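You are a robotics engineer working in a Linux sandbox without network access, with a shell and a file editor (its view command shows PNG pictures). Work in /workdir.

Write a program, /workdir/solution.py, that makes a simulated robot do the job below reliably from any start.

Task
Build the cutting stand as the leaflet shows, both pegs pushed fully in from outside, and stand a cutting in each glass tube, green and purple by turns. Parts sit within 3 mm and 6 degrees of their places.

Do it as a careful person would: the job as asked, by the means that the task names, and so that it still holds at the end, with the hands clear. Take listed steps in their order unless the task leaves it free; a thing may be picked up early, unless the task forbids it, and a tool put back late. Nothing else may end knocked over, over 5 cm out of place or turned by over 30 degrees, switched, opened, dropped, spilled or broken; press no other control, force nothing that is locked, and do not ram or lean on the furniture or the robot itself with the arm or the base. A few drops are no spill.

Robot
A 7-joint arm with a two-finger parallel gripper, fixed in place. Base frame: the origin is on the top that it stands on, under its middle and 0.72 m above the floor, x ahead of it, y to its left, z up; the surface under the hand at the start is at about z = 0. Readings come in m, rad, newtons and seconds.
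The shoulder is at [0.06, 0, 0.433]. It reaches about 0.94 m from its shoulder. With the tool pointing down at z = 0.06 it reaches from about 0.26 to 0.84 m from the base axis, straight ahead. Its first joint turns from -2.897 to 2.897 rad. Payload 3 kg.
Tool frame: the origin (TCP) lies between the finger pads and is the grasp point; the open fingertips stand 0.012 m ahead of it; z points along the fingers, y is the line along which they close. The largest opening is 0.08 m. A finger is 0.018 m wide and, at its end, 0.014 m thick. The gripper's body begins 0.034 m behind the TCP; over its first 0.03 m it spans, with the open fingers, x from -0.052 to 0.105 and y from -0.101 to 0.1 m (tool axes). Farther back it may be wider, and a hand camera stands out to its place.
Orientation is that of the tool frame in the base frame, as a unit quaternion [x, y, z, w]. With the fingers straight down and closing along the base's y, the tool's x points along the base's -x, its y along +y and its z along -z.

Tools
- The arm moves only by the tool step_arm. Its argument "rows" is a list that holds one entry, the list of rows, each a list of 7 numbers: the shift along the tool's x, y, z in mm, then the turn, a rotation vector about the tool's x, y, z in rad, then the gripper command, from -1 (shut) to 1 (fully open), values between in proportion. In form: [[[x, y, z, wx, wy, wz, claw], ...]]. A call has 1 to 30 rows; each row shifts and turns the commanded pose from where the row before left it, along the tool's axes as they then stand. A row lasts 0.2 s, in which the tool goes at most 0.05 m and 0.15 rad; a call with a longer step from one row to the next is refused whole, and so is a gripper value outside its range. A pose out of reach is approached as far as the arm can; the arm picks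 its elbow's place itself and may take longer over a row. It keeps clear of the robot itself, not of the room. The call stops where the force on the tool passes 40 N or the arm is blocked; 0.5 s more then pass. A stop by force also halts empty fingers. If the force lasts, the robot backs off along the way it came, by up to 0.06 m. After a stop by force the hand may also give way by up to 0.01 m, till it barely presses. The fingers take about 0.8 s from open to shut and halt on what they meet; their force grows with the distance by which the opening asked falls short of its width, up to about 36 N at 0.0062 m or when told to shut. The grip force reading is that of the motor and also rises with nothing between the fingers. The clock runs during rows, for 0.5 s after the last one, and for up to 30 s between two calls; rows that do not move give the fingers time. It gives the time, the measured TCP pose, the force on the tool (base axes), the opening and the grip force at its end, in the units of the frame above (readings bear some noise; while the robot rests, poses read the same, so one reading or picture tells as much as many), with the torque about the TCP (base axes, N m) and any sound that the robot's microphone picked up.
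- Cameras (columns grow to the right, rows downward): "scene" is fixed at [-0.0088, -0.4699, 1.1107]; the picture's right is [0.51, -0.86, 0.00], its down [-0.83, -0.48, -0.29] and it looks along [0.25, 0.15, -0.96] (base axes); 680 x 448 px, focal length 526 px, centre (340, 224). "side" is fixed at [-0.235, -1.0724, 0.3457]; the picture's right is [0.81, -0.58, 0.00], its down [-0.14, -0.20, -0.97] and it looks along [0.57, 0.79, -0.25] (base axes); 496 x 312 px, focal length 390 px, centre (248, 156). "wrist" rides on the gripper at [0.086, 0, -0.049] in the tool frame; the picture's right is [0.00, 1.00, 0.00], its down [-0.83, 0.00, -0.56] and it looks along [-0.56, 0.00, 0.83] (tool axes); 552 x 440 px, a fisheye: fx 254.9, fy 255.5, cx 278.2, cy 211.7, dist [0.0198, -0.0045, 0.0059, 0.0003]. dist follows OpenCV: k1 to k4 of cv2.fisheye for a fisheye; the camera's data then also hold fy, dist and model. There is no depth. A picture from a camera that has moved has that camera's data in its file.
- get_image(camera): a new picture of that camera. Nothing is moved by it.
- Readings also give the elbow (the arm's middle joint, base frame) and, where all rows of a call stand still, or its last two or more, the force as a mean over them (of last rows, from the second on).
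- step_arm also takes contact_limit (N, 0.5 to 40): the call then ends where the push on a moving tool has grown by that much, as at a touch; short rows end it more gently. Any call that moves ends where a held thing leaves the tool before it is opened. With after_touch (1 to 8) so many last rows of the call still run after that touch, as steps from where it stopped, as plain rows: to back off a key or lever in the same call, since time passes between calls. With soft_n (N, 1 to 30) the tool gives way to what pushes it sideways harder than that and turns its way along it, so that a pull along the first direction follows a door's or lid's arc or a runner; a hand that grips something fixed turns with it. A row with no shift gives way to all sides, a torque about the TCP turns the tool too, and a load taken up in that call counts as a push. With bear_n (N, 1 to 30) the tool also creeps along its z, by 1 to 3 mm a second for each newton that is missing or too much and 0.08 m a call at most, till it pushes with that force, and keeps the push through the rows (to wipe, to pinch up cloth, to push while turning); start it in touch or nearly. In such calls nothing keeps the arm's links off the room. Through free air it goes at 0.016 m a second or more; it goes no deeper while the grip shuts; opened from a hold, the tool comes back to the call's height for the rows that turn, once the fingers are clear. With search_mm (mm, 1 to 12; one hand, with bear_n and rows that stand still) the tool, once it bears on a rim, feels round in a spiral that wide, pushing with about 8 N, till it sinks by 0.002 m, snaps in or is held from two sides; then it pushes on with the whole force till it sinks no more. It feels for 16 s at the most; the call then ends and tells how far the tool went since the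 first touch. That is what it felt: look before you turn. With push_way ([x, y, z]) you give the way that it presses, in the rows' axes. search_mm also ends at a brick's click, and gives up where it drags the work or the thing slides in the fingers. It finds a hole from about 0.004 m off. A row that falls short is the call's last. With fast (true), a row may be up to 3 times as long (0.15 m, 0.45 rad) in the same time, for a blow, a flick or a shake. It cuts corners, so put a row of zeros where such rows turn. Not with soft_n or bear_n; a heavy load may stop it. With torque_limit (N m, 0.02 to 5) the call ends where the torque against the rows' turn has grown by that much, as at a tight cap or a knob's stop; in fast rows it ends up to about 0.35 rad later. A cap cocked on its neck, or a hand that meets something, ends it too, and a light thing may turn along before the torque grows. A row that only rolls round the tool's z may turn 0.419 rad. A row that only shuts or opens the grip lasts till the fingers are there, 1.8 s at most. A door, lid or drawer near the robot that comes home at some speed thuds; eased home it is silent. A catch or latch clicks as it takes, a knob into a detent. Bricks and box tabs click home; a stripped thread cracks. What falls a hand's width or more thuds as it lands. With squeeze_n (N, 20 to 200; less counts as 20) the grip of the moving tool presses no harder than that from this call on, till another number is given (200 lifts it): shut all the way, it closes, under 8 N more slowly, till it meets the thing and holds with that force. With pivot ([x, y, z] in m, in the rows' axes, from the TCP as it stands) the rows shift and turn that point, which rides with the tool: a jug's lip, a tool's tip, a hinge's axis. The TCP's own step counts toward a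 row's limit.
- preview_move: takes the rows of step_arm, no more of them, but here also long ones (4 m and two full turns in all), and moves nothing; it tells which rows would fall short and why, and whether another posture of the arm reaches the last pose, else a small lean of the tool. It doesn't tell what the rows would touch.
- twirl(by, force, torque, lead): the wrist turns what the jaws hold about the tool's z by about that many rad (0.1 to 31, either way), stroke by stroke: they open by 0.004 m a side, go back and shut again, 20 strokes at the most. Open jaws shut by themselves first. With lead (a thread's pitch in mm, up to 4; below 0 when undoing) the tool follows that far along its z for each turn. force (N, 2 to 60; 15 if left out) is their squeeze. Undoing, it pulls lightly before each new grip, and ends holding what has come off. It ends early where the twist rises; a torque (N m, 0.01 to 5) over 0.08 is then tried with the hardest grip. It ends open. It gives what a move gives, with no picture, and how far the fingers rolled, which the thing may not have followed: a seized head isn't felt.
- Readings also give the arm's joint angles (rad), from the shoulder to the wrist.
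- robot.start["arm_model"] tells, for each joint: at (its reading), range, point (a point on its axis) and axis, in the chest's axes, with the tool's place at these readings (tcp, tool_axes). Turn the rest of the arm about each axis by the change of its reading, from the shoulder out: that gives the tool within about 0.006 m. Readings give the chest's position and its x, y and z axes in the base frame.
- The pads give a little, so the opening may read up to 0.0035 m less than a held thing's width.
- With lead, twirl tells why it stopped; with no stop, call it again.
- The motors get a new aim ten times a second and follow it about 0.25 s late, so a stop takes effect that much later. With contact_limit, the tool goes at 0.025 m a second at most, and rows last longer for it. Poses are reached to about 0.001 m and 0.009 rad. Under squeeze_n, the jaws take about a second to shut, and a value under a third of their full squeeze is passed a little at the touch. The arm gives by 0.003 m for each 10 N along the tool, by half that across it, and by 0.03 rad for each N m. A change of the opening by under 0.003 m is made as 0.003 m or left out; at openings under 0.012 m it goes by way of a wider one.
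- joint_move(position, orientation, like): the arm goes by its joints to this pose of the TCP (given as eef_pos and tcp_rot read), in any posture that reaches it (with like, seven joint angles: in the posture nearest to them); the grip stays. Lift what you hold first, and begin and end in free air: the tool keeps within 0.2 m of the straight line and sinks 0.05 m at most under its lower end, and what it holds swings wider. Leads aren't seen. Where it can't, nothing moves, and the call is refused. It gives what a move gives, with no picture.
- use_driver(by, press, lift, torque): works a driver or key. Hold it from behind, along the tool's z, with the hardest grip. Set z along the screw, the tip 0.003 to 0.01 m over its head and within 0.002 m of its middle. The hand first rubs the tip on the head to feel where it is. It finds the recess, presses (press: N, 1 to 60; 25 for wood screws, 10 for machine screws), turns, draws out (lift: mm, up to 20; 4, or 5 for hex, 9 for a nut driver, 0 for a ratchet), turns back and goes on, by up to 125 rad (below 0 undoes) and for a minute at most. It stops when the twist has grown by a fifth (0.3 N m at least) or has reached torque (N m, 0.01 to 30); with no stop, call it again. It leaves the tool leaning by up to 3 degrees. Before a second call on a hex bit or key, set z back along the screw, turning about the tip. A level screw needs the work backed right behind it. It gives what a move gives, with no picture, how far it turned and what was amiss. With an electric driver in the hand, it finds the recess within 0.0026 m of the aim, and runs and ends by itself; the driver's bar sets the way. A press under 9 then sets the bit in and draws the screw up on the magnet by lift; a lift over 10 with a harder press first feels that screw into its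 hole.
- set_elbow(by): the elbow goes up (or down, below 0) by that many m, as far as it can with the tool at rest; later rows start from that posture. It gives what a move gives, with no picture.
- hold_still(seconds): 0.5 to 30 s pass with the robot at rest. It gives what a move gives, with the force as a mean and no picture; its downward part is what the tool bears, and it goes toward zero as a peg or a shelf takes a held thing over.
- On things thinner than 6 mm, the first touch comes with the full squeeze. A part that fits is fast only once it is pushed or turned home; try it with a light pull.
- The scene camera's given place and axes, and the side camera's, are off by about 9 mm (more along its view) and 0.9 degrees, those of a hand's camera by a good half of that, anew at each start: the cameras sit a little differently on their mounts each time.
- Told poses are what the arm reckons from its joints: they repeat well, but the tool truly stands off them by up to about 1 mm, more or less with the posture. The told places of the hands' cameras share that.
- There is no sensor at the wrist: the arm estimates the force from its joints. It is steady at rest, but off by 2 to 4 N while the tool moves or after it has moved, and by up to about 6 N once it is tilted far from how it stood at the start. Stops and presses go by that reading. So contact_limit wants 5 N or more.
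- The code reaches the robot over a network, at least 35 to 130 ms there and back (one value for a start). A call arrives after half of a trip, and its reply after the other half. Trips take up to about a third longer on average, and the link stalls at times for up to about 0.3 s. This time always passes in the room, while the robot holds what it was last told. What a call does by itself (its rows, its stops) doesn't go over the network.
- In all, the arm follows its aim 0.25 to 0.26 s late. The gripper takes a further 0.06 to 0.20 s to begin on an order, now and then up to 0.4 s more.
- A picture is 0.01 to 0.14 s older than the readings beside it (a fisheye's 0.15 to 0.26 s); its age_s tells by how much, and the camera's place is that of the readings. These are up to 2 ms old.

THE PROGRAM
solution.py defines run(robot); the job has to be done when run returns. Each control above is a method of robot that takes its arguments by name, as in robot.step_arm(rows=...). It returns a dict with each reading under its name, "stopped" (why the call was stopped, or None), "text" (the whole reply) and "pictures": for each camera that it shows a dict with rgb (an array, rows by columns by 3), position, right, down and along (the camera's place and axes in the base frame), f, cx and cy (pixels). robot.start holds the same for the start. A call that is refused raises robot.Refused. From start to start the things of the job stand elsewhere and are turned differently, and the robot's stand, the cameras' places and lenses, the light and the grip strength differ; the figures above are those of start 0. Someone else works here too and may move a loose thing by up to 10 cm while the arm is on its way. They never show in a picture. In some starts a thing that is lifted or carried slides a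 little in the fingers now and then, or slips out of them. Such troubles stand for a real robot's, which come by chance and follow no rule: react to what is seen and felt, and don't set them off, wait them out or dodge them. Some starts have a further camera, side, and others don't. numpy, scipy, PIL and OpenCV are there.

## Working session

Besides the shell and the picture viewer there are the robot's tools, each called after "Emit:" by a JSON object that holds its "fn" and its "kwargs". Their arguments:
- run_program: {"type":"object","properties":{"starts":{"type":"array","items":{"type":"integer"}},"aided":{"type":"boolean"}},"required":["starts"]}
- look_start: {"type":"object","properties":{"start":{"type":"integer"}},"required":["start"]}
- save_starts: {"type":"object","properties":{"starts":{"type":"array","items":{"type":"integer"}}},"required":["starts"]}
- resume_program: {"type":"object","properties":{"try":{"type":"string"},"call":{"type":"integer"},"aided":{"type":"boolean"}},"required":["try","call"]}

Start 0 reads:
time_s: 0.0
eef_pos: [0.4686, -0.1231, 0.2973]
tcp_rot: [0.001, 1.0, 0.002, 0.0]
force: [0.0, 0.0, 0.0]
ft_torque: [0.0, 0.0, 0.0]
width: 0.0799
grasp_force: 0.0
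joint angles: [0.45, -0.187, -0.764, 2.615, -0.202, 0.674, -0.145]
elbow: [0.0851, -0.0511, 0.7548]
chest position: [0.0001, 0.0001, 0.4328]
chest axes: [[1.0, 0.0004, 0.0], [-0.0004, 1.0, 0.0], [0.0, 0.0, 1.0]]
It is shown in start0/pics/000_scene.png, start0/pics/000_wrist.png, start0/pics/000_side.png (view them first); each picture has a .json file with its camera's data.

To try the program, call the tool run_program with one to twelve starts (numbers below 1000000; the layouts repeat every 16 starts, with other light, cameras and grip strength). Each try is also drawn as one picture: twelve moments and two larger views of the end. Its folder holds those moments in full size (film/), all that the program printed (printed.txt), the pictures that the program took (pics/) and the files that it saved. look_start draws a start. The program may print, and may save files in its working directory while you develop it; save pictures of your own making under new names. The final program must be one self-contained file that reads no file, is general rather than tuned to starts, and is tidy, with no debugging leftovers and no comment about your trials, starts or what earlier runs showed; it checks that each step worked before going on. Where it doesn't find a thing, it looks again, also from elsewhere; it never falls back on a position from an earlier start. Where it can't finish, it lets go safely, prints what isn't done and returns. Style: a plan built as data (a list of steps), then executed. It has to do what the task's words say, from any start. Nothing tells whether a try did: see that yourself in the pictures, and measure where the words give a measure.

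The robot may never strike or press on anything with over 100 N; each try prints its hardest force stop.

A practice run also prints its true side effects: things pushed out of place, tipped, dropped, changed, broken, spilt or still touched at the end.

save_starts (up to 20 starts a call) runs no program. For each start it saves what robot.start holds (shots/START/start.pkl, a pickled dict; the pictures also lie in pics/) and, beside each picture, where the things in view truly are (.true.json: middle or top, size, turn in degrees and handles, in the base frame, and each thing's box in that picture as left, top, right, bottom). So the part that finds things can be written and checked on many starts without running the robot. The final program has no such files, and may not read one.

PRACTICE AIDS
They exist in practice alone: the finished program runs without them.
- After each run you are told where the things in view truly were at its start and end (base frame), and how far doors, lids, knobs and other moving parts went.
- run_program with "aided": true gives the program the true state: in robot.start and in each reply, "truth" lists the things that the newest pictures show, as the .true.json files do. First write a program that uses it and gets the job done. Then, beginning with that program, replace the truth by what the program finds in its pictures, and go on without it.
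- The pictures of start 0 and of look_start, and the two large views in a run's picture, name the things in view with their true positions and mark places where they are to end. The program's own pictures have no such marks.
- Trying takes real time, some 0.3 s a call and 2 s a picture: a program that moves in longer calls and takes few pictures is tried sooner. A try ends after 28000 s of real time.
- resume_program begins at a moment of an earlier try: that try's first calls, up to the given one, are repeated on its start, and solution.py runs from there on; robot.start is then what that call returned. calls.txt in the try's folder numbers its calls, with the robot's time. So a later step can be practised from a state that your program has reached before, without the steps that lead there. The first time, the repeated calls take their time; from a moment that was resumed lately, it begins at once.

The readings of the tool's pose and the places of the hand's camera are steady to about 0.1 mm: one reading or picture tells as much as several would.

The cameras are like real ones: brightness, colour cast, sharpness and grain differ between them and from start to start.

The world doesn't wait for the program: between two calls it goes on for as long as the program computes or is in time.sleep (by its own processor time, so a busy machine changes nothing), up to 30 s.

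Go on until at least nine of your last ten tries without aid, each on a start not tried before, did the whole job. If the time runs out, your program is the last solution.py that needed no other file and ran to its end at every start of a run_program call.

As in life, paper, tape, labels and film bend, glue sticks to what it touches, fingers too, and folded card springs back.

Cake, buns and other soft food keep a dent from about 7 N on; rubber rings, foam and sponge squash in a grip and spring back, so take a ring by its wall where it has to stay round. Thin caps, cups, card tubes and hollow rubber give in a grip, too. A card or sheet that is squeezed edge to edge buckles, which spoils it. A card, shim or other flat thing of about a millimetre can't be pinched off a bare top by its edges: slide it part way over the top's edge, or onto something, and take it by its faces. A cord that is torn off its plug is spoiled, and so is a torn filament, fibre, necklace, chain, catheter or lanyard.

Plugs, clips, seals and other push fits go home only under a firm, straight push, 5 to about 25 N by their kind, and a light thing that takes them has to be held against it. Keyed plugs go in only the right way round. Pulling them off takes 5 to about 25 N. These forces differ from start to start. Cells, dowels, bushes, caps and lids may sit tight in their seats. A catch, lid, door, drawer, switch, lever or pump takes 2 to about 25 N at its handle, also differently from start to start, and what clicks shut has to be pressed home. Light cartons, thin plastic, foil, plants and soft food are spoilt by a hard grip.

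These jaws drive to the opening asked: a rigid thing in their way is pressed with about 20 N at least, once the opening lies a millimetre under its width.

```bash
cd /workdir; ls -laR . | head -50; cat start0/pics/*.json; nproc; free -g; python3 -V; pip list 2>/dev/null
```

```text
.:
total 16
drwxr-xr-x  4 agent agent 4096 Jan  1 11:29 .
drwxr-xr-x 22 root  root  4096 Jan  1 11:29 ..
drwxr-xr-x  2 agent agent 4096 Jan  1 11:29 pics
drwxr-xr-x  3 agent agent 4096 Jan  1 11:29 start0

./pics:
total 8
drwxr-xr-x 2 agent agent 4096 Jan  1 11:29 .
drwxr-xr-x 4 agent agent 4096 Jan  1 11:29 ..

./start0:
total 12
drwxr-xr-x 3 agent agent 4096 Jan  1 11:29 .
drwxr-xr-x 4 agent agent 4096 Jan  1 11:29 ..
drwxr-xr-x 2 agent agent 4096 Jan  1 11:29 pics

./start0/pics:
total 1080
drwxr-xr-x 2 agent agent   4096 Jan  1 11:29 .
drwxr-xr-x 3 agent agent   4096 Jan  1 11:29 ..
-rw-r--r-- 1 agent agent    200 Jan  1  1970 000_scene.json
-rw-r--r-- 1 agent agent 455934 Jan  1  1970 000_scene.png
-rw-r--r-- 1 agent agent    198 Jan  1  1970 000_side.json
-rw-r--r-- 1 agent agent 264993 Jan  1  1970 000_side.png
-rw-r--r-- 1 agent agent    269 Jan  1  1970 000_wrist.json
-rw-r--r-- 1 agent agent 360242 Jan  1  1970 000_wrist.png
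{"position": [-0.0088, -0.4699, 1.1107], "right": [0.5057, -0.8627, 0.0], "down": [-0.8253, -0.4838, -0.2911], "along": [0.2511, 0.1472, -0.9567], "f": 525.9, "cx": 340.0, "cy": 224.0, "age_s": 0.099}{"position": [-0.235, -1.0724, 0.3457], "right": [0.8124, -0.5831, 0.0], "down": [-0.1436, -0.2001, -0.9692], "along": [0.5651, 0.7874, -0.2463], "f": 390.0, "cx": 248.0, "cy": 156.0, "age_s": 0.09}{"position": [0.3822, -0.1238, 0.3469], "right": [-0.0003, 1.0, 0.0027], "down": [0.827, -0.0013, 0.562], "along": [0.562, 0.0024, -0.827], "f": 254.9, "cx": 278.2, "cy": 211.7, "fy": 255.5, "dist": [0.0198, -0.0045, 0.0059, 0.0003], "model": "fisheye", "age_s": 0.253}2
               total        used        free      shared  buff/cache   available
Mem:               3           0           3           0           0           3
Swap:              0           0           0
Python 3.13.15
```

View /workdir/start0/pics/000_scene.png

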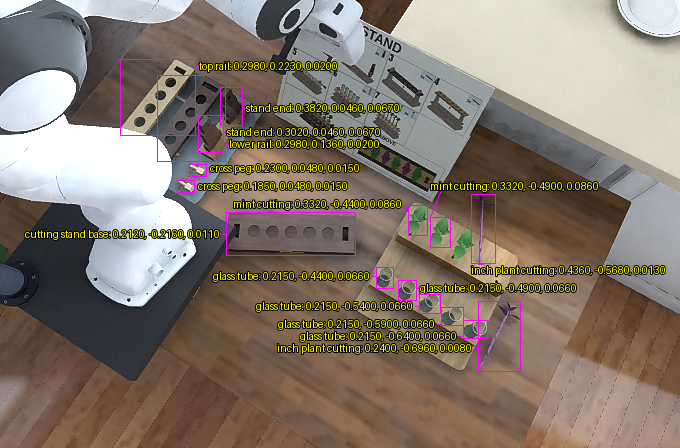

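View /workdir/start0/pics/000_wrist.png

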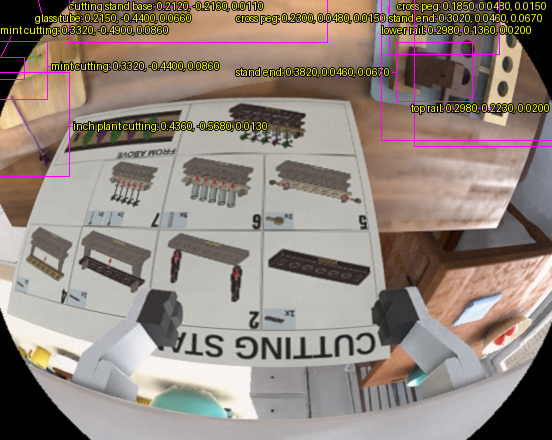

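View /workdir/start0/pics/000_side.png

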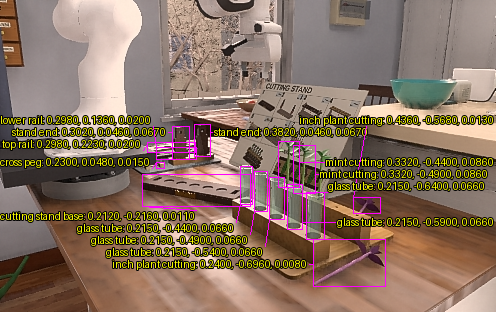

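Emit:
{"fn": "save_starts", "kwargs": {"starts": [0,1,2,3,4,5,6,7,8,9,10,11,12,13,14,15]}}

```text
shots/0: start.pkl, pics/000_scene.true.json, pics/000_wrist.true.json, pics/000_side.true.json
shots/1: start.pkl, pics/000_scene.true.json, pics/000_wrist.true.json, pics/000_side.true.json
shots/2: start.pkl, pics/000_scene.true.json, pics/000_wrist.true.json, pics/000_side.true.json
shots/3: start.pkl, pics/000_scene.true.json, pics/000_wrist.true.json, pics/000_side.true.json
shots/4: start.pkl, pics/000_scene.true.json, pics/000_wrist.true.json, pics/000_side.true.json
shots/5: start.pkl, pics/000_scene.true.json, pics/000_wrist.true.json, pics/000_side.true.json
shots/6: start.pkl, pics/000_scene.true.json, pics/000_wrist.true.json, pics/000_side.true.json
shots/7: start.pkl, pics/000_scene.true.json, pics/000_wrist.true.json, pics/000_side.true.json
shots/8: start.pkl, pics/000_scene.true.json, pics/000_wrist.true.json, pics/000_side.true.json
shots/9: start.pkl, pics/000_scene.true.json, pics/000_wrist.true.json, pics/000_side.true.json
shots/10: start.pkl, pics/000_scene.true.json, pics/000_wrist.true.json, pics/000_side.true.json
shots/11: start.pkl, pics/000_scene.true.json, pics/000_wrist.true.json, pics/000_side.true.json
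shots/12: start.pkl, pics/000_scene.true.json, pics/000_wrist.true.json, pics/000_side.true.json
shots/13: start.pkl, pics/000_scene.true.json, pics/000_wrist.true.json, pics/000_side.true.json
shots/14: start.pkl, pics/000_scene.true.json, pics/000_wrist.true.json, pics/000_side.true.json
shots/15: start.pkl, pics/000_scene.true.json, pics/000_wrist.true.json, pics/000_side.true.json
```

```bash
cd /workdir; ls -R shots/0; python3 -c "
import pickle,json
s=pickle.load(open('shots/0/start.pkl','rb'))
for k,v in s.items():
    if k=='pictures':
        for c,p in v.items():
            print(c,{a:(b.shape if hasattr(b,'shape') and a=='rgb' else b) for a,b in p.items()})
    else: print(k,':',v)
"; cat shots/0/pics/000_scene.true.json
```

```text
shots/0:
pics
start.pkl

shots/0/pics:
000_scene.json
000_scene.png
000_scene.true.json
000_side.json
000_side.png
000_side.true.json
000_wrist.json
000_wrist.png
000_wrist.true.json
stopped : None
text : time_s: 0.0
eef_pos: [0.4686, -0.1231, 0.2973]
tcp_rot: [0.001, 1.0, 0.002, 0.0]
force: [0.0, 0.0, 0.0]
ft_torque: [0.0, 0.0, 0.0]
width: 0.0799
grasp_force: 0.0
joint angles: [0.45, -0.187, -0.764, 2.615, -0.202, 0.674, -0.145]
elbow: [0.0851, -0.0511, 0.7548]
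chest position: [0.0001, 0.0001, 0.4328]
chest axes: [[1.0, 0.0004, 0.0], [-0.0004, 1.0, 0.0], [0.0, 0.0, 1.0]]
time_s : 0.0
eef_pos : [0.4686, -0.1231, 0.2973]
tcp_rot : [0.001, 1.0, 0.002, 0.0]
force : [0.0, 0.0, 0.0]
ft_torque : [0.0, 0.0, 0.0]
width : 0.0799
grasp_force : 0.0
joint angles : [0.45, -0.187, -0.764, 2.615, -0.202, 0.674, -0.145]
elbow : [0.0851, -0.0511, 0.7548]
chest position : [0.0001, 0.0001, 0.4328]
chest axes : [[1.0, 0.0004, 0.0], [-0.0004, 1.0, 0.0], [0.0, 0.0, 1.0]]
scene {'position': array([-0.0088, -0.4699,  1.1107]), 'right': array([ 0.5057, -0.8627,  0.    ]), 'down': array([-0.8253, -0.4838, -0.2911]), 'along': array([ 0.2511,  0.1472, -0.9567]), 'f': 525.9, 'cx': 340.0, 'cy': 224.0, 'age_s': 0.099, 'rgb': (448, 680, 3)}
wrist {'position': array([ 0.3822, -0.1238,  0.3469]), 'right': array([-3.0e-04,  1.0e+00,  2.7e-03]), 'down': array([ 0.827 , -0.0013,  0.562 ]), 'along': array([ 0.562 ,  0.0024, -0.827 ]), 'f': 254.9, 'cx': 278.2, 'cy': 211.7, 'fy': 255.5, 'dist': array([ 0.0198, -0.0045,  0.0059,  0.0003]), 'model': 'fisheye', 'age_s': 0.253, 'rgb': (440, 552, 3)}
side {'position': array([-0.235 , -1.0724,  0.3457]), 'right': array([ 0.8124, -0.5831,  0.    ]), 'down': array([-0.1436, -0.2001, -0.9692]), 'along': array([ 0.5651,  0.7874, -0.2463]), 'f': 390.0, 'cx': 248.0, 'cy': 156.0, 'age_s': 0.09, 'rgb': (312, 496, 3)}
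arm_model : {'at': [0.44995, -0.18675, -0.76393, 2.6152, -0.20316, 0.67317, -0.14399], 'range': [[-2.86234, 2.86234], [-1.72788, 1.72788], [-2.86234, 2.86234], [0.10472, 3.03687], [-2.86234, 2.86234], [-0.57596, 3.12414], [-3.64774, 2.07694]], 'point': [[0.06, 0.0, 0.0], [0.06, 0.0, 0.0], [0.0072, -0.0255, 0.3105], [0.0847, -0.0514, 0.3216], [0.3817, -0.111, 0.0715], [0.3817, -0.111, 0.0715], [0.4687, -0.1235, -0.0355]], 'axis': [[0.0, 0.0, 1.0], [-0.4349, 0.9005, 0.0], [-0.1671, -0.0807, 0.9826], [0.298, 0.9459, 0.1284], [0.6167, -0.0881, -0.7822], [0.1449, 0.9895, 0.0028], [-0.0002, 0.0028, -1.0]], 'slides': [False, False, False, False, False, False, False], 'tcp': [0.4687, -0.1232, -0.1355], 'tool_axes': [[-1.0, 0.0013, 0.0002], [0.0013, 1.0, 0.0028], [-0.0002, 0.0028, -1.0]]}
{"time_s": 0.0, "things": [{"name": "cutting stand base", "centre": [0.212, -0.216, 0.011], "size": [0.276, 0.084, 0.022], "yaw": -61.0, "tilt": 0, "foot_top_z": [0.0, 0.022], "box": [226, 212, 355, 255]}, {"name": "stand end", "centre": [0.382, 0.046, 0.067], "size": [0.012, 0.052, 0.119], "yaw": -90.0, "tilt": 0, "foot_top_z": [0.008, 0.127], "box": [220, 87, 242, 125]}, {"name": "cross peg", "centre": [0.185, 0.048, 0.015], "size": [0.014, 0.014, 0.04], "yaw": 119.0, "tilt": 90, "foot_top_z": [0.008, 0.022], "box": [177, 180, 194, 192]}, {"name": "stand end", "centre": [0.302, 0.046, 0.067], "size": [0.012, 0.052, 0.119], "yaw": -90.0, "tilt": 0, "foot_top_z": [0.008, 0.127], "box": [198, 115, 223, 152]}, {"name": "cross peg", "centre": [0.23, 0.048, 0.015], "size": [0.014, 0.014, 0.04], "yaw": 119.0, "tilt": 90, "foot_top_z": [0.008, 0.022], "box": [189, 164, 206, 176]}, {"name": "lower rail", "centre": [0.298, 0.136, 0.02], "size": [0.276, 0.056, 0.01], "yaw": 0.0, "tilt": 0, "foot_top_z":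 [0.015, 0.025], "box": [157, 75, 225, 161]}, {"name": "top rail", "centre": [0.298, 0.223, 0.02], "size": [0.276, 0.056, 0.01], "yaw": 0.0, "tilt": 0, "foot_top_z": [0.015, 0.025], "box": [120, 59, 195, 135]}, {"name": "glass tube", "centre": [0.215, -0.44, 0.066], "size": [0.025, 0.024, 0.115], "yaw": -90.0, "tilt": 0, "foot_top_z": [0.008, 0.123], "box": [376, 268, 393, 288]}, {"name": "mint cutting", "centre": [0.332, -0.44, 0.086], "size": [0.034, 0.069, 0.157], "yaw": -90.0, "tilt": 1, "foot_top_z": [0.007, 0.166], "box": [408, 205, 427, 235]}, {"name": "glass tube", "centre": [0.215, -0.49, 0.066], "size": [0.025, 0.024, 0.115], "yaw": -90.0, "tilt": 0, "foot_top_z": [0.008, 0.123], "box": [398, 280, 416, 300]}, {"name": "inch plant cutting", "centre": [0.436, -0.568, 0.013], "size": [0.034, 0.069, 0.157], "yaw": -71.0, "tilt": 88, "foot_top_z": [-0.016, 0.041], "box": [471, 194, 495, 263]}, {"name": "glass tube", "centre": [0.215, -0.54, 0.066], "size": [0.025, 0.024, 0.115], "yaw": -90.0, "tilt": 0, "foot_top_z": [0.008, 0.123], "box": [419, 294, 440, 313]}, {"name": "mint cutting", "centre": [0.332, -0.49, 0.086], "size": [0.034, 0.069, 0.157], "yaw": -90.0, "tilt": 1, "foot_top_z": [0.007, 0.166], "box": [430, 217, 450, 247]}, {"name": "glass tube", "centre": [0.215, -0.59, 0.066], "size": [0.025, 0.024, 0.115], "yaw": -90.0, "tilt": 0, "foot_top_z": [0.008, 0.123], "box": [441, 307, 463, 325]}, {"name": "inch plant cutting", "centre": [0.24, -0.696, 0.008], "size": [0.034, 0.069, 0.157], "yaw": 79.0, "tilt": 86, "foot_top_z": [-0.026, 0.043], "box": [478, 301, 520, 371]}, {"name": "glass tube", "centre": [0.215, -0.64, 0.066], "size": [0.025, 0.024, 0.115], "yaw": -90.0, "tilt": 0, "foot_top_z": [0.008, 0.123], "box": [463, 320, 487, 338]}]}
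```

```bash
cd /workdir; python3 -c "
import json,glob
for s in range(16):
    seen={}
    for c in ['scene','side','wrist']:
        try: t=json.load(open(f'shots/{s}/pics/000_{c}.true.json'))
        except: continue
        for th in t['things']:
            seen[(th['name'],tuple(th['centre']))]=th
    import pickle
    st=pickle.load(open(f'shots/{s}/start.pkl','rb'))
    print('---',s,list(st['pictures']),st['eef_pos'],st['tcp_rot'],st['chest position'])
    for k in sorted(seen):
        th=seen[k]; print('  ',th['name'],th['centre'],th['size'],th['yaw'],th['tilt'],th['foot_top_z'],{a:b for a,b in th.items() if a not in ('name','centre','size','yaw','tilt','foot_top_z','box')} or '')
"
```

```text
--- 0 ['scene', 'wrist', 'side'] [0.4686, -0.1231, 0.2973] [0.001, 1.0, 0.002, 0.0] [0.0001, 0.0001, 0.4328]
   cross peg [0.185, 0.048, 0.015] [0.014, 0.014, 0.04] 119.0 90 [0.008, 0.022] 
   cross peg [0.23, 0.048, 0.015] [0.014, 0.014, 0.04] 119.0 90 [0.008, 0.022] 
   cutting stand base [0.212, -0.216, 0.011] [0.276, 0.084, 0.022] -61.0 0 [0.0, 0.022] 
   glass tube [0.215, -0.64, 0.066] [0.025, 0.024, 0.115] -90.0 0 [0.008, 0.123] 
   glass tube [0.215, -0.59, 0.066] [0.025, 0.024, 0.115] -90.0 0 [0.008, 0.123] 
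   glass tube [0.215, -0.54, 0.066] [0.025, 0.024, 0.115] -90.0 0 [0.008, 0.123] 
   glass tube [0.215, -0.49, 0.066] [0.025, 0.024, 0.115] -90.0 0 [0.008, 0.123] 
   glass tube [0.215, -0.44, 0.066] [0.025, 0.024, 0.115] -90.0 0 [0.008, 0.123] 
   inch plant cutting [0.24, -0.696, 0.008] [0.034, 0.069, 0.157] 79.0 86 [-0.026, 0.043] 
   inch plant cutting [0.436, -0.568, 0.013] [0.034, 0.069, 0.157] -71.0 88 [-0.016, 0.041] 
   lower rail [0.298, 0.136, 0.02] [0.276, 0.056, 0.01] 0.0 0 [0.015, 0.025] 
   mint cutting [0.332, -0.49, 0.086] [0.034, 0.069, 0.157] -90.0 1 [0.007, 0.166] 
   mint cutting [0.332, -0.44, 0.086] [0.034, 0.069, 0.157] -90.0 1 [0.007, 0.166] 
   stand end [0.302, 0.046, 0.067] [0.012, 0.052, 0.119] -90.0 0 [0.008, 0.127] 
   stand end [0.382, 0.046, 0.067] [0.012, 0.052, 0.119] -90.0 0 [0.008, 0.127] 
   top rail [0.298, 0.223, 0.02] [0.276, 0.056, 0.01] 0.0 0 [0.015, 0.025] 
--- 1 ['scene', 'wrist', 'side'] [0.4547, 0.0643, 0.3722] [-0.001, 1.0, -0.001, 0.001] [0.0, 0.0001, 0.4331]
   cross peg [0.372, -0.158, 0.015] [0.014, 0.014, 0.04] -119.0 90 [0.008, 0.022] 
   cross peg [0.396, -0.196, 0.015] [0.014, 0.014, 0.04] -119.0 90 [0.008, 0.022] 
   cutting stand base [0.556, 0.071, 0.011] [0.276, 0.084, 0.022] 50.0 0 [0.0, 0.022] 
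   glass tube [0.689, 0.216, 0.066] [0.025, 0.024, 0.115] 45.0 0 [0.008, 0.123] 
   glass tube [0.725, 0.251, 0.066] [0.025, 0.024, 0.115] 45.0 0 [0.008, 0.123] 
   glass tube [0.76, 0.287, 0.066] [0.025, 0.024, 0.115] 45.0 0 [0.008, 0.123] 
   glass tube [0.795, 0.322, 0.066] [0.025, 0.024, 0.115] 45.0 0 [0.008, 0.123] 
   glass tube [0.831, 0.357, 0.066] [0.025, 0.024, 0.115] 45.0 0 [0.008, 0.123] 
   inch plant cutting [0.652, 0.485, 0.011] [0.034, 0.069, 0.157] -51.0 84 [-0.03, 0.053] 
   inch plant cutting [0.697, 0.424, 0.056] [0.034, 0.069, 0.157] -171.0 116 [-0.011, 0.122] 
   lower rail [0.261, -0.148, 0.02] [0.276, 0.056, 0.01] 122.0 0 [0.015, 0.025] 
   mint cutting [0.545, 0.285, 0.009] [0.034, 0.069, 0.157] 15.0 85 [-0.023, 0.041] 
   mint cutting [0.642, 0.334, 0.086] [0.034, 0.069, 0.157] 45.0 1 [0.007, 0.166] 
   stand end [0.293, -0.028, 0.067] [0.012, 0.052, 0.119] 32.0 0 [0.008, 0.127] 
   stand end [0.335, -0.096, 0.067] [0.012, 0.052, 0.119] 32.0 0 [0.008, 0.127] 
   top rail [0.187, -0.194, 0.02] [0.276, 0.056, 0.01] 122.0 0 [0.015, 0.025] 
--- 2 ['scene', 'wrist', 'side'] [0.206, -0.3853, 0.3211] [-0.001, 1.0, 0.001, 0.0] [-0.0, 0.0001, 0.4329]
   cross peg [0.168, -0.065, 0.015] [0.014, 0.014, 0.04] 122.0 90 [0.008, 0.022] 
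   cross peg [0.213, -0.063, 0.015] [0.014, 0.014, 0.04] 122.0 90 [0.008, 0.022] 
   cutting stand base [0.241, -0.281, 0.011] [0.276, 0.084, 0.022] -89.0 0 [0.0, 0.022] 
   glass tube [0.208, -0.76, 0.066] [0.025, 0.024, 0.115] -93.0 0 [0.008, 0.123] 
   glass tube [0.211, -0.71, 0.066] [0.025, 0.024, 0.115] -93.0 0 [0.008, 0.123] 
   glass tube [0.214, -0.66, 0.066] [0.025, 0.024, 0.115] -93.0 0 [0.008, 0.123] 
   glass tube [0.217, -0.61, 0.066] [0.025, 0.024, 0.115] -93.0 0 [0.008, 0.123] 
   glass tube [0.22, -0.56, 0.066] [0.025, 0.024, 0.115] -93.0 0 [0.008, 0.123] 
   inch plant cutting [0.28, -0.743, 0.012] [0.034, 0.069, 0.157] -5.0 89 [-0.018, 0.043] 
   inch plant cutting [0.383, -0.792, 0.013] [0.034, 0.069, 0.157] 152.0 82 [-0.025, 0.05] 
   lower rail [0.277, 0.028, 0.02] [0.276, 0.056, 0.01] 2.0 0 [0.015, 0.025] 
   mint cutting [0.308, -0.546, 0.013] [0.034, 0.069, 0.157] 121.0 88 [-0.016, 0.041] 
   mint cutting [0.334, -0.617, 0.086] [0.034, 0.069, 0.157] -93.0 1 [0.007, 0.166] 
   stand end [0.285, -0.061, 0.067] [0.012, 0.052, 0.119] -88.0 0 [0.008, 0.127] 
   stand end [0.365, -0.058, 0.067] [0.012, 0.052, 0.119] -88.0 0 [0.008, 0.127] 
   top rail [0.273, 0.115, 0.02] [0.276, 0.056, 0.01] 2.0 0 [0.015, 0.025] 
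--- 3 ['scene', 'wrist', 'side'] [0.323, 0.4095, 0.374] [0.0, 1.0, 0.0, 0.0] [0.0001, -0.0, 0.433]
   cross peg [0.375, 0.088, 0.015] [0.014, 0.014, 0.04] -60.0 90 [0.008, 0.022] 
   cross peg [0.42, 0.088, 0.015] [0.014, 0.014, 0.04] -60.0 90 [0.008, 0.022] 
   cutting stand base [0.35, 0.313, 0.011] [0.276, 0.084, 0.022] 85.0 0 [0.0, 0.022] 
   glass tube [0.335, 0.54, 0.066] [0.025, 0.024, 0.115] 90.0 0 [0.008, 0.123] 
   glass tube [0.335, 0.59, 0.066] [0.025, 0.024, 0.115] 90.0 0 [0.008, 0.123] 
   glass tube [0.335, 0.64, 0.066] [0.025, 0.024, 0.115] 90.0 0 [0.008, 0.123] 
   glass tube [0.335, 0.69, 0.066] [0.025, 0.024, 0.115] 90.0 0 [0.008, 0.123] 
   glass tube [0.335, 0.74, 0.066] [0.025, 0.024, 0.115] 90.0 0 [0.008, 0.123] 
   inch plant cutting [0.14, 0.829, 0.008] [0.034, 0.069, 0.157] -63.0 86 [-0.026, 0.043] 
   inch plant cutting [0.218, 0.692, 0.086] [0.034, 0.069, 0.157] 94.0 3 [0.007, 0.166] 
   lower rail [0.309, -0.002, 0.02] [0.276, 0.056, 0.01] -179.0 0 [0.015, 0.025] 
   mint cutting [0.194, 0.625, 0.05] [0.034, 0.069, 0.157] -165.0 114 [-0.01, 0.111] 
   mint cutting [0.212, 0.497, 0.011] [0.034, 0.069, 0.157] 85.0 84 [-0.03, 0.053] 
   stand end [0.223, 0.087, 0.067] [0.012, 0.052, 0.119] 91.0 0 [0.008, 0.127] 
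   stand end [0.303, 0.088, 0.067] [0.012, 0.052, 0.119] 91.0 0 [0.008, 0.127] 
   top rail [0.31, -0.089, 0.02] [0.276, 0.056, 0.01] -179.0 0 [0.015, 0.025] 
--- 4 ['scene', 'wrist', 'side'] [0.3903, 0.1379, 0.387] [0.001, 1.0, 0.0, -0.001] [0.0001, -0.0001, 0.4331]
   cross peg [0.337, 0.102, 0.015] [0.014, 0.014, 0.04] -59.0 90 [0.008, 0.022] 
   cross peg [0.382, 0.103, 0.015] [0.014, 0.014, 0.04] -59.0 90 [0.008, 0.022] 
   cutting stand base [0.334, 0.34, 0.011] [0.276, 0.084, 0.022] 100.0 0 [0.0, 0.022] 
   glass tube [0.335, 0.59, 0.066] [0.025, 0.024, 0.115] 90.0 0 [0.008, 0.123] 
   glass tube [0.335, 0.64, 0.066] [0.025, 0.024, 0.115] 90.0 0 [0.008, 0.123] 
   glass tube [0.335, 0.69, 0.066] [0.025, 0.024, 0.115] 90.0 0 [0.008, 0.123] 
   glass tube [0.335, 0.74, 0.066] [0.025, 0.024, 0.115] 90.0 0 [0.008, 0.123] 
   glass tube [0.335, 0.79, 0.066] [0.025, 0.024, 0.115] 90.0 0 [0.008, 0.123] 
   inch plant cutting [0.136, 0.747, 0.012] [0.034, 0.069, 0.157] -63.0 89 [-0.018, 0.043] 
   inch plant cutting [0.218, 0.789, 0.086] [0.034, 0.069, 0.157] 90.0 2 [0.007, 0.166] 
   lower rail [0.272, 0.011, 0.02] [0.276, 0.056, 0.01] -178.0 0 [0.015, 0.025] 
   mint cutting [0.221, 0.642, 0.086] [0.034, 0.069, 0.157] 93.0 3 [0.006, 0.167] 
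   mint cutting [0.226, 0.624, 0.071] [0.034, 0.069, 0.157] -142.0 132 [-0.009, 0.152] 
   stand end [0.185, 0.098, 0.067] [0.012, 0.052, 0.119] 92.0 0 [0.008, 0.127] 
   stand end [0.265, 0.101, 0.067] [0.012, 0.052, 0.119] 92.0 0 [0.008, 0.127] 
   top rail [0.275, -0.076, 0.02] [0.276, 0.056, 0.01] -178.0 0 [0.015, 0.025] 
--- 5 ['scene', 'wrist', 'side'] [0.4754, 0.0256, 0.3779] [0.001, 1.0, 0.0, -0.001] [-0.0001, 0.0001, 0.4331]
   cross peg [0.188, -0.346, 0.015] [0.014, 0.014, 0.04] -150.0 90 [0.008, 0.022] 
   cross peg [0.189, -0.391, 0.015] [0.014, 0.014, 0.04] -150.0 90 [0.008, 0.022] 
   cutting stand base [0.409, -0.316, 0.011] [0.276, 0.084, 0.022] -1.0 0 [0.0, 0.022] 
   glass tube [0.64, -0.335, 0.066] [0.025, 0.024, 0.115] 0.0 0 [0.008, 0.123] 
   glass tube [0.69, -0.335, 0.066] [0.025, 0.024, 0.115] 0.0 0 [0.008, 0.123] 
   glass tube [0.74, -0.335, 0.066] [0.025, 0.024, 0.115] 0.0 0 [0.008, 0.123] 
   glass tube [0.79, -0.335, 0.066] [0.025, 0.024, 0.115] 0.0 0 [0.008, 0.123] 
   glass tube [0.84, -0.335, 0.066] [0.025, 0.024, 0.115] 0.0 0 [0.008, 0.123] 
   inch plant cutting [0.789, -0.218, 0.086] [0.034, 0.069, 0.157] 0.0 1 [0.007, 0.166] 
   inch plant cutting [0.839, -0.218, 0.086] [0.034, 0.069, 0.157] 0.0 2 [0.007, 0.166] 
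   lower rail [0.098, -0.281, 0.02] [0.276, 0.056, 0.01] 91.0 0 [0.015, 0.025] 
   mint cutting [0.59, -0.231, 0.014] [0.034, 0.069, 0.157] 22.0 87 [-0.022, 0.05] 
   mint cutting [0.639, -0.135, 0.014] [0.034, 0.069, 0.157] -106.0 87 [-0.011, 0.039] 
   stand end [0.187, -0.194, 0.067] [0.012, 0.052, 0.119] 1.0 0 [0.008, 0.127] 
   stand end [0.188, -0.274, 0.067] [0.012, 0.052, 0.119] 1.0 0 [0.008, 0.127] 
   top rail [0.011, -0.282, 0.02] [0.276, 0.056, 0.01] 91.0 0 [0.015, 0.025] 
--- 6 ['scene', 'wrist', 'side'] [0.4218, 0.2396, 0.3461] [0.0, 1.0, 0.0, 0.0] [0.0001, 0.0001, 0.4329]
   cross peg [0.347, 0.11, 0.015] [0.014, 0.014, 0.04] -57.0 90 [0.008, 0.022] 
   cross peg [0.392, 0.113, 0.015] [0.014, 0.014, 0.04] -57.0 90 [0.008, 0.022] 
   cutting stand base [0.314, 0.353, 0.011] [0.276, 0.084, 0.022] 82.0 0 [0.0, 0.022] 
   glass tube [0.334, 0.803, 0.066] [0.025, 0.024, 0.115] 91.0 0 [0.008, 0.123] 
   glass tube [0.335, 0.753, 0.066] [0.025, 0.024, 0.115] 91.0 0 [0.008, 0.123] 
   glass tube [0.336, 0.703, 0.066] [0.025, 0.024, 0.115] 91.0 0 [0.008, 0.123] 
   glass tube [0.337, 0.653, 0.066] [0.025, 0.024, 0.115] 91.0 0 [0.008, 0.123] 
   glass tube [0.338, 0.603, 0.066] [0.025, 0.024, 0.115] 91.0 0 [0.008, 0.123] 
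   inch plant cutting [0.131, 0.83, 0.008] [0.034, 0.069, 0.157] -52.0 86 [-0.026, 0.043] 
   inch plant cutting [0.269, 0.783, 0.012] [0.034, 0.069, 0.157] -165.0 89 [-0.018, 0.043] 
   lower rail [0.286, 0.017, 0.02] [0.276, 0.056, 0.01] -176.0 0 [0.015, 0.025] 
   mint cutting [0.071, 0.669, 0.013] [0.034, 0.069, 0.157] -105.0 88 [-0.016, 0.041] 
   mint cutting [0.192, 0.564, 0.013] [0.034, 0.069, 0.157] 66.0 88 [-0.016, 0.041] 
   stand end [0.196, 0.102, 0.067] [0.012, 0.052, 0.119] 94.0 0 [0.008, 0.127] 
   stand end [0.275, 0.107, 0.067] [0.012, 0.052, 0.119] 94.0 0 [0.008, 0.127] 
   top rail [0.291, -0.07, 0.02] [0.276, 0.056, 0.01] -176.0 0 [0.015, 0.025] 
--- 7 ['scene', 'wrist', 'side'] [0.5336, 0.0122, 0.3292] [-0.001, 1.0, -0.001, 0.0] [0.0, -0.0001, 0.4329]
   cross peg [0.48, 0.286, 0.015] [0.014, 0.014, 0.04] 72.0 90 [0.008, 0.022] 
   cross peg [0.511, 0.253, 0.015] [0.014, 0.014, 0.04] 72.0 90 [0.008, 0.022] 
   cutting stand base [0.346, 0.054, 0.011] [0.276, 0.084, 0.022] -139.0 0 [0.0, 0.022] 
   glass tube [0.053, -0.262, 0.066] [0.025, 0.024, 0.115] -135.0 0 [0.008, 0.123] 
   glass tube [0.088, -0.226, 0.066] [0.025, 0.024, 0.115] -135.0 0 [0.008, 0.123] 
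   glass tube [0.123, -0.191, 0.066] [0.025, 0.024, 0.115] -135.0 0 [0.008, 0.123] 
   glass tube [0.158, -0.156, 0.066] [0.025, 0.024, 0.115] -135.0 0 [0.008, 0.123] 
   glass tube [0.194, -0.12, 0.066] [0.025, 0.024, 0.115] -135.0 0 [0.008, 0.123] 
   inch plant cutting [0.1, -0.327, 0.013] [0.034, 0.069, 0.157] 129.0 83 [-0.025, 0.05] 
   inch plant cutting [0.171, -0.309, 0.086] [0.034, 0.069, 0.157] -135.0 1 [0.007, 0.166] 
   lower rail [0.621, 0.264, 0.02] [0.276, 0.056, 0.01] -47.0 0 [0.015, 0.025] 
   mint cutting [0.305, -0.313, 0.013] [0.034, 0.069, 0.157] 174.0 82 [-0.022, 0.048] 
   mint cutting [0.36, -0.255, 0.013] [0.034, 0.069, 0.157] -139.0 88 [-0.013, 0.039] 
   stand end [0.559, 0.199, 0.067] [0.012, 0.052, 0.119] -137.0 0 [0.008, 0.127] 
   stand end [0.613, 0.14, 0.067] [0.012, 0.052, 0.119] -137.0 0 [0.008, 0.127] 
   top rail [0.685, 0.323, 0.02] [0.276, 0.056, 0.01] -47.0 0 [0.015, 0.025] 
--- 8 ['scene', 'wrist', 'side'] [0.4925, 0.1228, 0.3134] [0.0, 1.0, 0.0, 0.0] [0.0001, -0.0001, 0.4331]
   cross peg [0.156, 0.11, 0.015] [0.014, 0.014, 0.04] 123.0 90 [0.008, 0.022] 
   cross peg [0.201, 0.113, 0.015] [0.014, 0.014, 0.04] 123.0 90 [0.008, 0.022] 
   cutting stand base [0.22, -0.108, 0.011] [0.276, 0.084, 0.022] -103.0 0 [0.0, 0.022] 
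   glass tube [0.215, -0.54, 0.066] [0.025, 0.024, 0.115] -90.0 0 [0.008, 0.123] 
   glass tube [0.215, -0.49, 0.066] [0.025, 0.024, 0.115] -90.0 0 [0.008, 0.123] 
   glass tube [0.215, -0.44, 0.066] [0.025, 0.024, 0.115] -90.0 0 [0.008, 0.123] 
   glass tube [0.215, -0.39, 0.066] [0.025, 0.024, 0.115] -90.0 0 [0.008, 0.123] 
   glass tube [0.215, -0.34, 0.066] [0.025, 0.024, 0.115] -90.0 0 [0.008, 0.123] 
   inch plant cutting [0.332, -0.49, 0.086] [0.034, 0.069, 0.157] -90.0 1 [0.007, 0.166] 
   inch plant cutting [0.363, -0.581, 0.013] [0.034, 0.069, 0.157] 107.0 82 [-0.025, 0.05] 
   lower rail [0.262, 0.206, 0.02] [0.276, 0.056, 0.01] 4.0 0 [0.015, 0.025] 
   mint cutting [0.315, -0.283, 0.01] [0.034, 0.069, 0.157] -68.0 84 [-0.029, 0.049] 
   mint cutting [0.448, -0.414, 0.014] [0.034, 0.069, 0.157] 142.0 88 [-0.019, 0.046] 
   stand end [0.272, 0.117, 0.067] [0.012, 0.052, 0.119] -86.0 0 [0.008, 0.127] 
   stand end [0.352, 0.122, 0.067] [0.012, 0.052, 0.119] -86.0 0 [0.008, 0.127] 
   top rail [0.256, 0.293, 0.02] [0.276, 0.056, 0.01] 4.0 0 [0.015, 0.025] 
--- 9 ['scene', 'wrist', 'side'] [-0.0999, 0.6643, 0.2648] [0.0, 1.0, 0.0, 0.0] [0.0, -0.0, 0.4329]
   cross peg [0.351, 0.147, 0.015] [0.014, 0.014, 0.04] -57.0 90 [0.008, 0.022] 
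   cross peg [0.396, 0.149, 0.015] [0.014, 0.014, 0.04] -57.0 90 [0.008, 0.022] 
   cutting stand base [0.339, 0.368, 0.011] [0.276, 0.084, 0.022] 106.0 0 [0.0, 0.022] 
   glass tube [0.335, 0.59, 0.066] [0.025, 0.024, 0.115] 90.0 0 [0.008, 0.123] 
   glass tube [0.335, 0.64, 0.066] [0.025, 0.024, 0.115] 90.0 0 [0.008, 0.123] 
   glass tube [0.335, 0.69, 0.066] [0.025, 0.024, 0.115] 90.0 0 [0.008, 0.123] 
   glass tube [0.335, 0.74, 0.066] [0.025, 0.024, 0.115] 90.0 0 [0.008, 0.123] 
   glass tube [0.335, 0.79, 0.066] [0.025, 0.024, 0.115] 90.0 0 [0.008, 0.123] 
   inch plant cutting [0.221, 0.738, 0.086] [0.034, 0.069, 0.157] 91.0 2 [0.007, 0.166] 
   inch plant cutting [0.267, 0.789, 0.039] [0.034, 0.069, 0.157] -163.0 61 [-0.019, 0.097] 
   lower rail [0.29, 0.054, 0.02] [0.276, 0.056, 0.01] -176.0 0 [0.015, 0.025] 
   mint cutting [0.132, 0.661, 0.013] [0.034, 0.069, 0.157] 131.0 82 [-0.022, 0.048] 
   mint cutting [0.22, 0.553, 0.011] [0.034, 0.069, 0.157] 76.0 84 [-0.03, 0.053] 
   stand end [0.2, 0.138, 0.067] [0.012, 0.052, 0.119] 94.0 0 [0.008, 0.127] 
   stand end [0.279, 0.143, 0.067] [0.012, 0.052, 0.119] 94.0 0 [0.008, 0.127] 
   top rail [0.296, -0.033, 0.02] [0.276, 0.056, 0.01] -176.0 0 [0.015, 0.025] 
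--- 10 ['scene', 'wrist', 'side'] [0.106, -0.5041, 0.3574] [-0.001, 1.0, 0.0, -0.001] [-0.0002, 0.0, 0.4329]
   cross peg [0.194, -0.382, 0.015] [0.014, 0.014, 0.04] -150.0 90 [0.008, 0.022] 
   cross peg [0.194, -0.337, 0.015] [0.014, 0.014, 0.04] -150.0 90 [0.008, 0.022] 
   cutting stand base [0.4, -0.342, 0.011] [0.276, 0.084, 0.022] 3.0 0 [0.0, 0.022] 
   glass tube [0.654, -0.341, 0.066] [0.025, 0.024, 0.115] 2.0 0 [0.008, 0.123] 
   glass tube [0.704, -0.339, 0.066] [0.025, 0.024, 0.115] 2.0 0 [0.008, 0.123] 
   glass tube [0.754, -0.337, 0.066] [0.025, 0.024, 0.115] 2.0 0 [0.008, 0.123] 
   glass tube [0.804, -0.335, 0.066] [0.025, 0.024, 0.115] 2.0 0 [0.008, 0.123] 
   glass tube [0.853, -0.333, 0.066] [0.025, 0.024, 0.115] 2.0 0 [0.008, 0.123] 
   inch plant cutting [0.79, -0.117, 0.01] [0.034, 0.069, 0.157] -73.0 84 [-0.031, 0.051] 
   inch plant cutting [0.886, -0.23, 0.013] [0.034, 0.069, 0.157] -45.0 82 [-0.025, 0.05] 
   lower rail [0.105, -0.27, 0.02] [0.276, 0.056, 0.01] 90.0 0 [0.015, 0.025] 
   mint cutting [0.609, -0.167, 0.013] [0.034, 0.069, 0.157] -121.0 88 [-0.016, 0.041] 
   mint cutting [0.699, -0.222, 0.086] [0.034, 0.069, 0.157] 2.0 1 [0.007, 0.166] 
   stand end [0.195, -0.265, 0.067] [0.012, 0.052, 0.119] 0.0 0 [0.008, 0.127] 
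   stand end [0.195, -0.185, 0.067] [0.012, 0.052, 0.119] 0.0 0 [0.008, 0.127] 
   top rail [0.018, -0.27, 0.02] [0.276, 0.056, 0.01] 90.0 0 [0.015, 0.025] 
--- 11 ['scene', 'wrist', 'side'] [0.2247, 0.4102, 0.3739] [0.0, 1.0, 0.0, 0.0] [0.0001, -0.0001, 0.4331]
   cross peg [0.35, 0.126, 0.015] [0.014, 0.014, 0.04] -66.0 90 [0.008, 0.022] 
   cross peg [0.394, 0.122, 0.015] [0.014, 0.014, 0.04] -66.0 90 [0.008, 0.022] 
   cutting stand base [0.319, 0.381, 0.011] [0.276, 0.084, 0.022] 86.0 0 [0.0, 0.022] 
   glass tube [0.329, 0.791, 0.066] [0.025, 0.024, 0.115] 92.0 0 [0.008, 0.123] 
   glass tube [0.331, 0.741, 0.066] [0.025, 0.024, 0.115] 92.0 0 [0.008, 0.123] 
   glass tube [0.332, 0.691, 0.066] [0.025, 0.024, 0.115] 92.0 0 [0.008, 0.123] 
   glass tube [0.334, 0.641, 0.066] [0.025, 0.024, 0.115] 92.0 0 [0.008, 0.123] 
   glass tube [0.336, 0.591, 0.066] [0.025, 0.024, 0.115] 92.0 0 [0.008, 0.123] 
   inch plant cutting [0.214, 0.736, 0.086] [0.034, 0.069, 0.157] 92.0 1 [0.007, 0.166] 
   inch plant cutting [0.291, 0.772, 0.012] [0.034, 0.069, 0.157] 177.0 89 [-0.018, 0.043] 
   lower rail [0.274, 0.044, 0.02] [0.276, 0.056, 0.01] 175.0 0 [0.015, 0.025] 
   mint cutting [0.217, 0.637, 0.086] [0.034, 0.069, 0.157] 92.0 1 [0.007, 0.166] 
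   mint cutting [0.219, 0.587, 0.086] [0.034, 0.069, 0.157] 92.0 1 [0.007, 0.166] 
   stand end [0.198, 0.142, 0.067] [0.012, 0.052, 0.119] 85.0 0 [0.008, 0.127] 
   stand end [0.278, 0.134, 0.067] [0.012, 0.052, 0.119] 85.0 0 [0.008, 0.127] 
   top rail [0.266, -0.043, 0.02] [0.276, 0.056, 0.01] 175.0 0 [0.015, 0.025] 
--- 12 ['scene', 'wrist', 'side'] [0.3087, 0.3262, 0.2897] [0.001, 1.0, 0.0, 0.0] [-0.0, -0.0, 0.433]
   cross peg [0.369, 0.118, 0.015] [0.014, 0.014, 0.04] -65.0 90 [0.008, 0.022] 
   cross peg [0.414, 0.115, 0.015] [0.014, 0.014, 0.04] -65.0 90 [0.008, 0.022] 
   cutting stand base [0.328, 0.378, 0.011] [0.276, 0.084, 0.022] 76.0 0 [0.0, 0.022] 
   glass tube [0.335, 0.59, 0.066] [0.025, 0.024, 0.115] 90.0 0 [0.008, 0.123] 
   glass tube [0.335, 0.64, 0.066] [0.025, 0.024, 0.115] 90.0 0 [0.008, 0.123] 
   glass tube [0.335, 0.69, 0.066] [0.025, 0.024, 0.115] 90.0 0 [0.008, 0.123] 
   glass tube [0.335, 0.74, 0.066] [0.025, 0.024, 0.115] 90.0 0 [0.008, 0.123] 
   glass tube [0.335, 0.79, 0.066] [0.025, 0.024, 0.115] 90.0 0 [0.008, 0.123] 
   inch plant cutting [0.143, 0.684, 0.027] [0.034, 0.069, 0.157] 169.0 98 [-0.014, 0.069] 
   inch plant cutting [0.178, 0.84, 0.013] [0.034, 0.069, 0.157] -50.0 82 [-0.025, 0.05] 
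   lower rail [0.295, 0.035, 0.02] [0.276, 0.056, 0.01] 175.0 0 [0.015, 0.025] 
   mint cutting [0.129, 0.463, 0.009] [0.034, 0.069, 0.157] 138.0 85 [-0.023, 0.041] 
   mint cutting [0.132, 0.669, 0.013] [0.034, 0.069, 0.157] 129.0 82 [-0.022, 0.048] 
   stand end [0.218, 0.131, 0.067] [0.012, 0.052, 0.119] 85.0 0 [0.008, 0.127] 
   stand end [0.297, 0.125, 0.067] [0.012, 0.052, 0.119] 85.0 0 [0.008, 0.127] 
   top rail [0.288, -0.052, 0.02] [0.276, 0.056, 0.01] 175.0 0 [0.015, 0.025] 
--- 13 ['scene', 'wrist', 'side'] [0.2412, 0.4972, 0.3335] [-0.001, 1.0, 0.001, 0.001] [-0.0, -0.0001, 0.4332]
   cross peg [0.346, 0.118, 0.015] [0.014, 0.014, 0.04] -58.0 90 [0.008, 0.022] 
   cross peg [0.391, 0.121, 0.015] [0.014, 0.014, 0.04] -58.0 90 [0.008, 0.022] 
   cutting stand base [0.341, 0.35, 0.011] [0.276, 0.084, 0.022] 90.0 0 [0.0, 0.022] 
   glass tube [0.335, 0.59, 0.066] [0.025, 0.024, 0.115] 90.0 0 [0.008, 0.123] 
   glass tube [0.335, 0.64, 0.066] [0.025, 0.024, 0.115] 90.0 0 [0.008, 0.123] 
   glass tube [0.335, 0.69, 0.066] [0.025, 0.024, 0.115] 90.0 0 [0.008, 0.123] 
   glass tube [0.335, 0.74, 0.066] [0.025, 0.024, 0.115] 90.0 0 [0.008, 0.123] 
   glass tube [0.335, 0.79, 0.066] [0.025, 0.024, 0.115] 90.0 0 [0.008, 0.123] 
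   inch plant cutting [0.127, 0.76, 0.012] [0.034, 0.069, 0.157] -166.0 89 [-0.018, 0.043] 
   inch plant cutting [0.23, 0.819, 0.013] [0.034, 0.069, 0.157] 39.0 82 [-0.025, 0.05] 
   lower rail [0.283, 0.026, 0.02] [0.276, 0.056, 0.01] -177.0 0 [0.015, 0.025] 
   mint cutting [0.131, 0.606, 0.014] [0.034, 0.069, 0.157] -19.0 87 [-0.016, 0.045] 
   mint cutting [0.242, 0.573, 0.013] [0.034, 0.069, 0.157] -23.0 88 [-0.016, 0.041] 
   stand end [0.194, 0.112, 0.067] [0.012, 0.052, 0.119] 93.0 0 [0.008, 0.127] 
   stand end [0.274, 0.116, 0.067] [0.012, 0.052, 0.119] 93.0 0 [0.008, 0.127] 
   top rail [0.287, -0.061, 0.02] [0.276, 0.056, 0.01] -177.0 0 [0.015, 0.025] 
--- 14 ['scene', 'wrist', 'side'] [0.383, 0.3698, 0.3861] [0.0, 1.0, 0.0, 0.0] [-0.0, 0.0001, 0.4331]
   cross peg [0.378, 0.116, 0.015] [0.014, 0.014, 0.04] -66.0 90 [0.008, 0.022] 
   cross peg [0.423, 0.112, 0.015] [0.014, 0.014, 0.04] -66.0 90 [0.008, 0.022] 
   cutting stand base [0.337, 0.39, 0.011] [0.276, 0.084, 0.022] 65.0 0 [0.0, 0.022] 
   glass tube [0.335, 0.59, 0.066] [0.025, 0.024, 0.115] 90.0 0 [0.008, 0.123] 
   glass tube [0.335, 0.64, 0.066] [0.025, 0.024, 0.115] 90.0 0 [0.008, 0.123] 
   glass tube [0.335, 0.69, 0.066] [0.025, 0.024, 0.115] 90.0 0 [0.008, 0.123] 
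   glass tube [0.335, 0.74, 0.066] [0.025, 0.024, 0.115] 90.0 0 [0.008, 0.123] 
   glass tube [0.335, 0.79, 0.066] [0.025, 0.024, 0.115] 90.0 0 [0.008, 0.123] 
   inch plant cutting [0.05, 0.758, 0.008] [0.034, 0.069, 0.157] -125.0 86 [-0.026, 0.043] 
   inch plant cutting [0.218, 0.739, 0.086] [0.034, 0.069, 0.157] 90.0 1 [0.007, 0.166] 
   lower rail [0.303, 0.034, 0.02] [0.276, 0.056, 0.01] 175.0 0 [0.015, 0.025] 
   mint cutting [0.213, 0.55, 0.013] [0.034, 0.069, 0.157] 81.0 82 [-0.022, 0.048] 
   mint cutting [0.218, 0.64, 0.086] [0.034, 0.069, 0.157] 90.0 1 [0.007, 0.166] 
   stand end [0.227, 0.131, 0.067] [0.012, 0.052, 0.119] 85.0 0 [0.008, 0.127] 
   stand end [0.306, 0.124, 0.067] [0.012, 0.052, 0.119] 85.0 0 [0.008, 0.127] 
   top rail [0.295, -0.053, 0.02] [0.276, 0.056, 0.01] 175.0 0 [0.015, 0.025] 
--- 15 ['scene', 'wrist', 'side'] [0.4117, -0.1878, 0.3456] [0.001, 1.0, 0.002, -0.001] [-0.0, -0.0001, 0.4329]
   cross peg [0.156, -0.064, 0.015] [0.014, 0.014, 0.04] 119.0 90 [0.008, 0.022] 
   cross peg [0.201, -0.065, 0.015] [0.014, 0.014, 0.04] 119.0 90 [0.008, 0.022] 
   cutting stand base [0.213, -0.324, 0.011] [0.276, 0.084, 0.022] -74.0 0 [0.0, 0.022] 
   glass tube [0.215, -0.74, 0.066] [0.025, 0.024, 0.115] -90.0 0 [0.008, 0.123] 
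   glass tube [0.215, -0.69, 0.066] [0.025, 0.024, 0.115] -90.0 0 [0.008, 0.123] 
   glass tube [0.215, -0.64, 0.066] [0.025, 0.024, 0.115] -90.0 0 [0.008, 0.123] 
   glass tube [0.215, -0.59, 0.066] [0.025, 0.024, 0.115] -90.0 0 [0.008, 0.123] 
   glass tube [0.215, -0.54, 0.066] [0.025, 0.024, 0.115] -90.0 0 [0.008, 0.123] 
   inch plant cutting [0.332, -0.689, 0.086] [0.034, 0.069, 0.157] -90.0 1 [0.007, 0.166] 
   inch plant cutting [0.394, -0.772, 0.012] [0.034, 0.069, 0.157] -85.0 87 [-0.015, 0.039] 
   lower rail [0.269, 0.023, 0.02] [0.276, 0.056, 0.01] -1.0 0 [0.015, 0.025] 
   mint cutting [0.37, -0.472, 0.013] [0.034, 0.069, 0.157] 176.0 88 [-0.016, 0.041] 
   mint cutting [0.462, -0.597, 0.014] [0.034, 0.069, 0.157] 11.0 82 [-0.017, 0.044] 
   stand end [0.273, -0.067, 0.067] [0.012, 0.052, 0.119] -91.0 0 [0.008, 0.127] 
   stand end [0.353, -0.068, 0.067] [0.012, 0.052, 0.119] -91.0 0 [0.008, 0.127] 
   top rail [0.269, 0.11, 0.02] [0.276, 0.056, 0.01] -1.0 0 [0.015, 0.025] 
```

```bash
cd /workdir; mkdir -p v; python3 -c "
from PIL import Image
for k in range(4):
    W=Image.new('RGB',(1400,960))
    for i in range(4):
        im=Image.open(f'shots/{k*4+i}/pics/000_scene.png'); print(im.size)
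        W.paste(im,((i%2)*700,(i//2)*480))
    W.save(f'v/sc{k}.png')
"
```

```text
(680, 448)
(680, 448)
(680, 448)
(680, 448)
(680, 448)
(680, 448)
(680, 448)
(680, 448)
(680, 448)
(680, 448)
(680, 448)
(680, 448)
(680, 448)
(680, 448)
(680, 448)
(680, 448)
```

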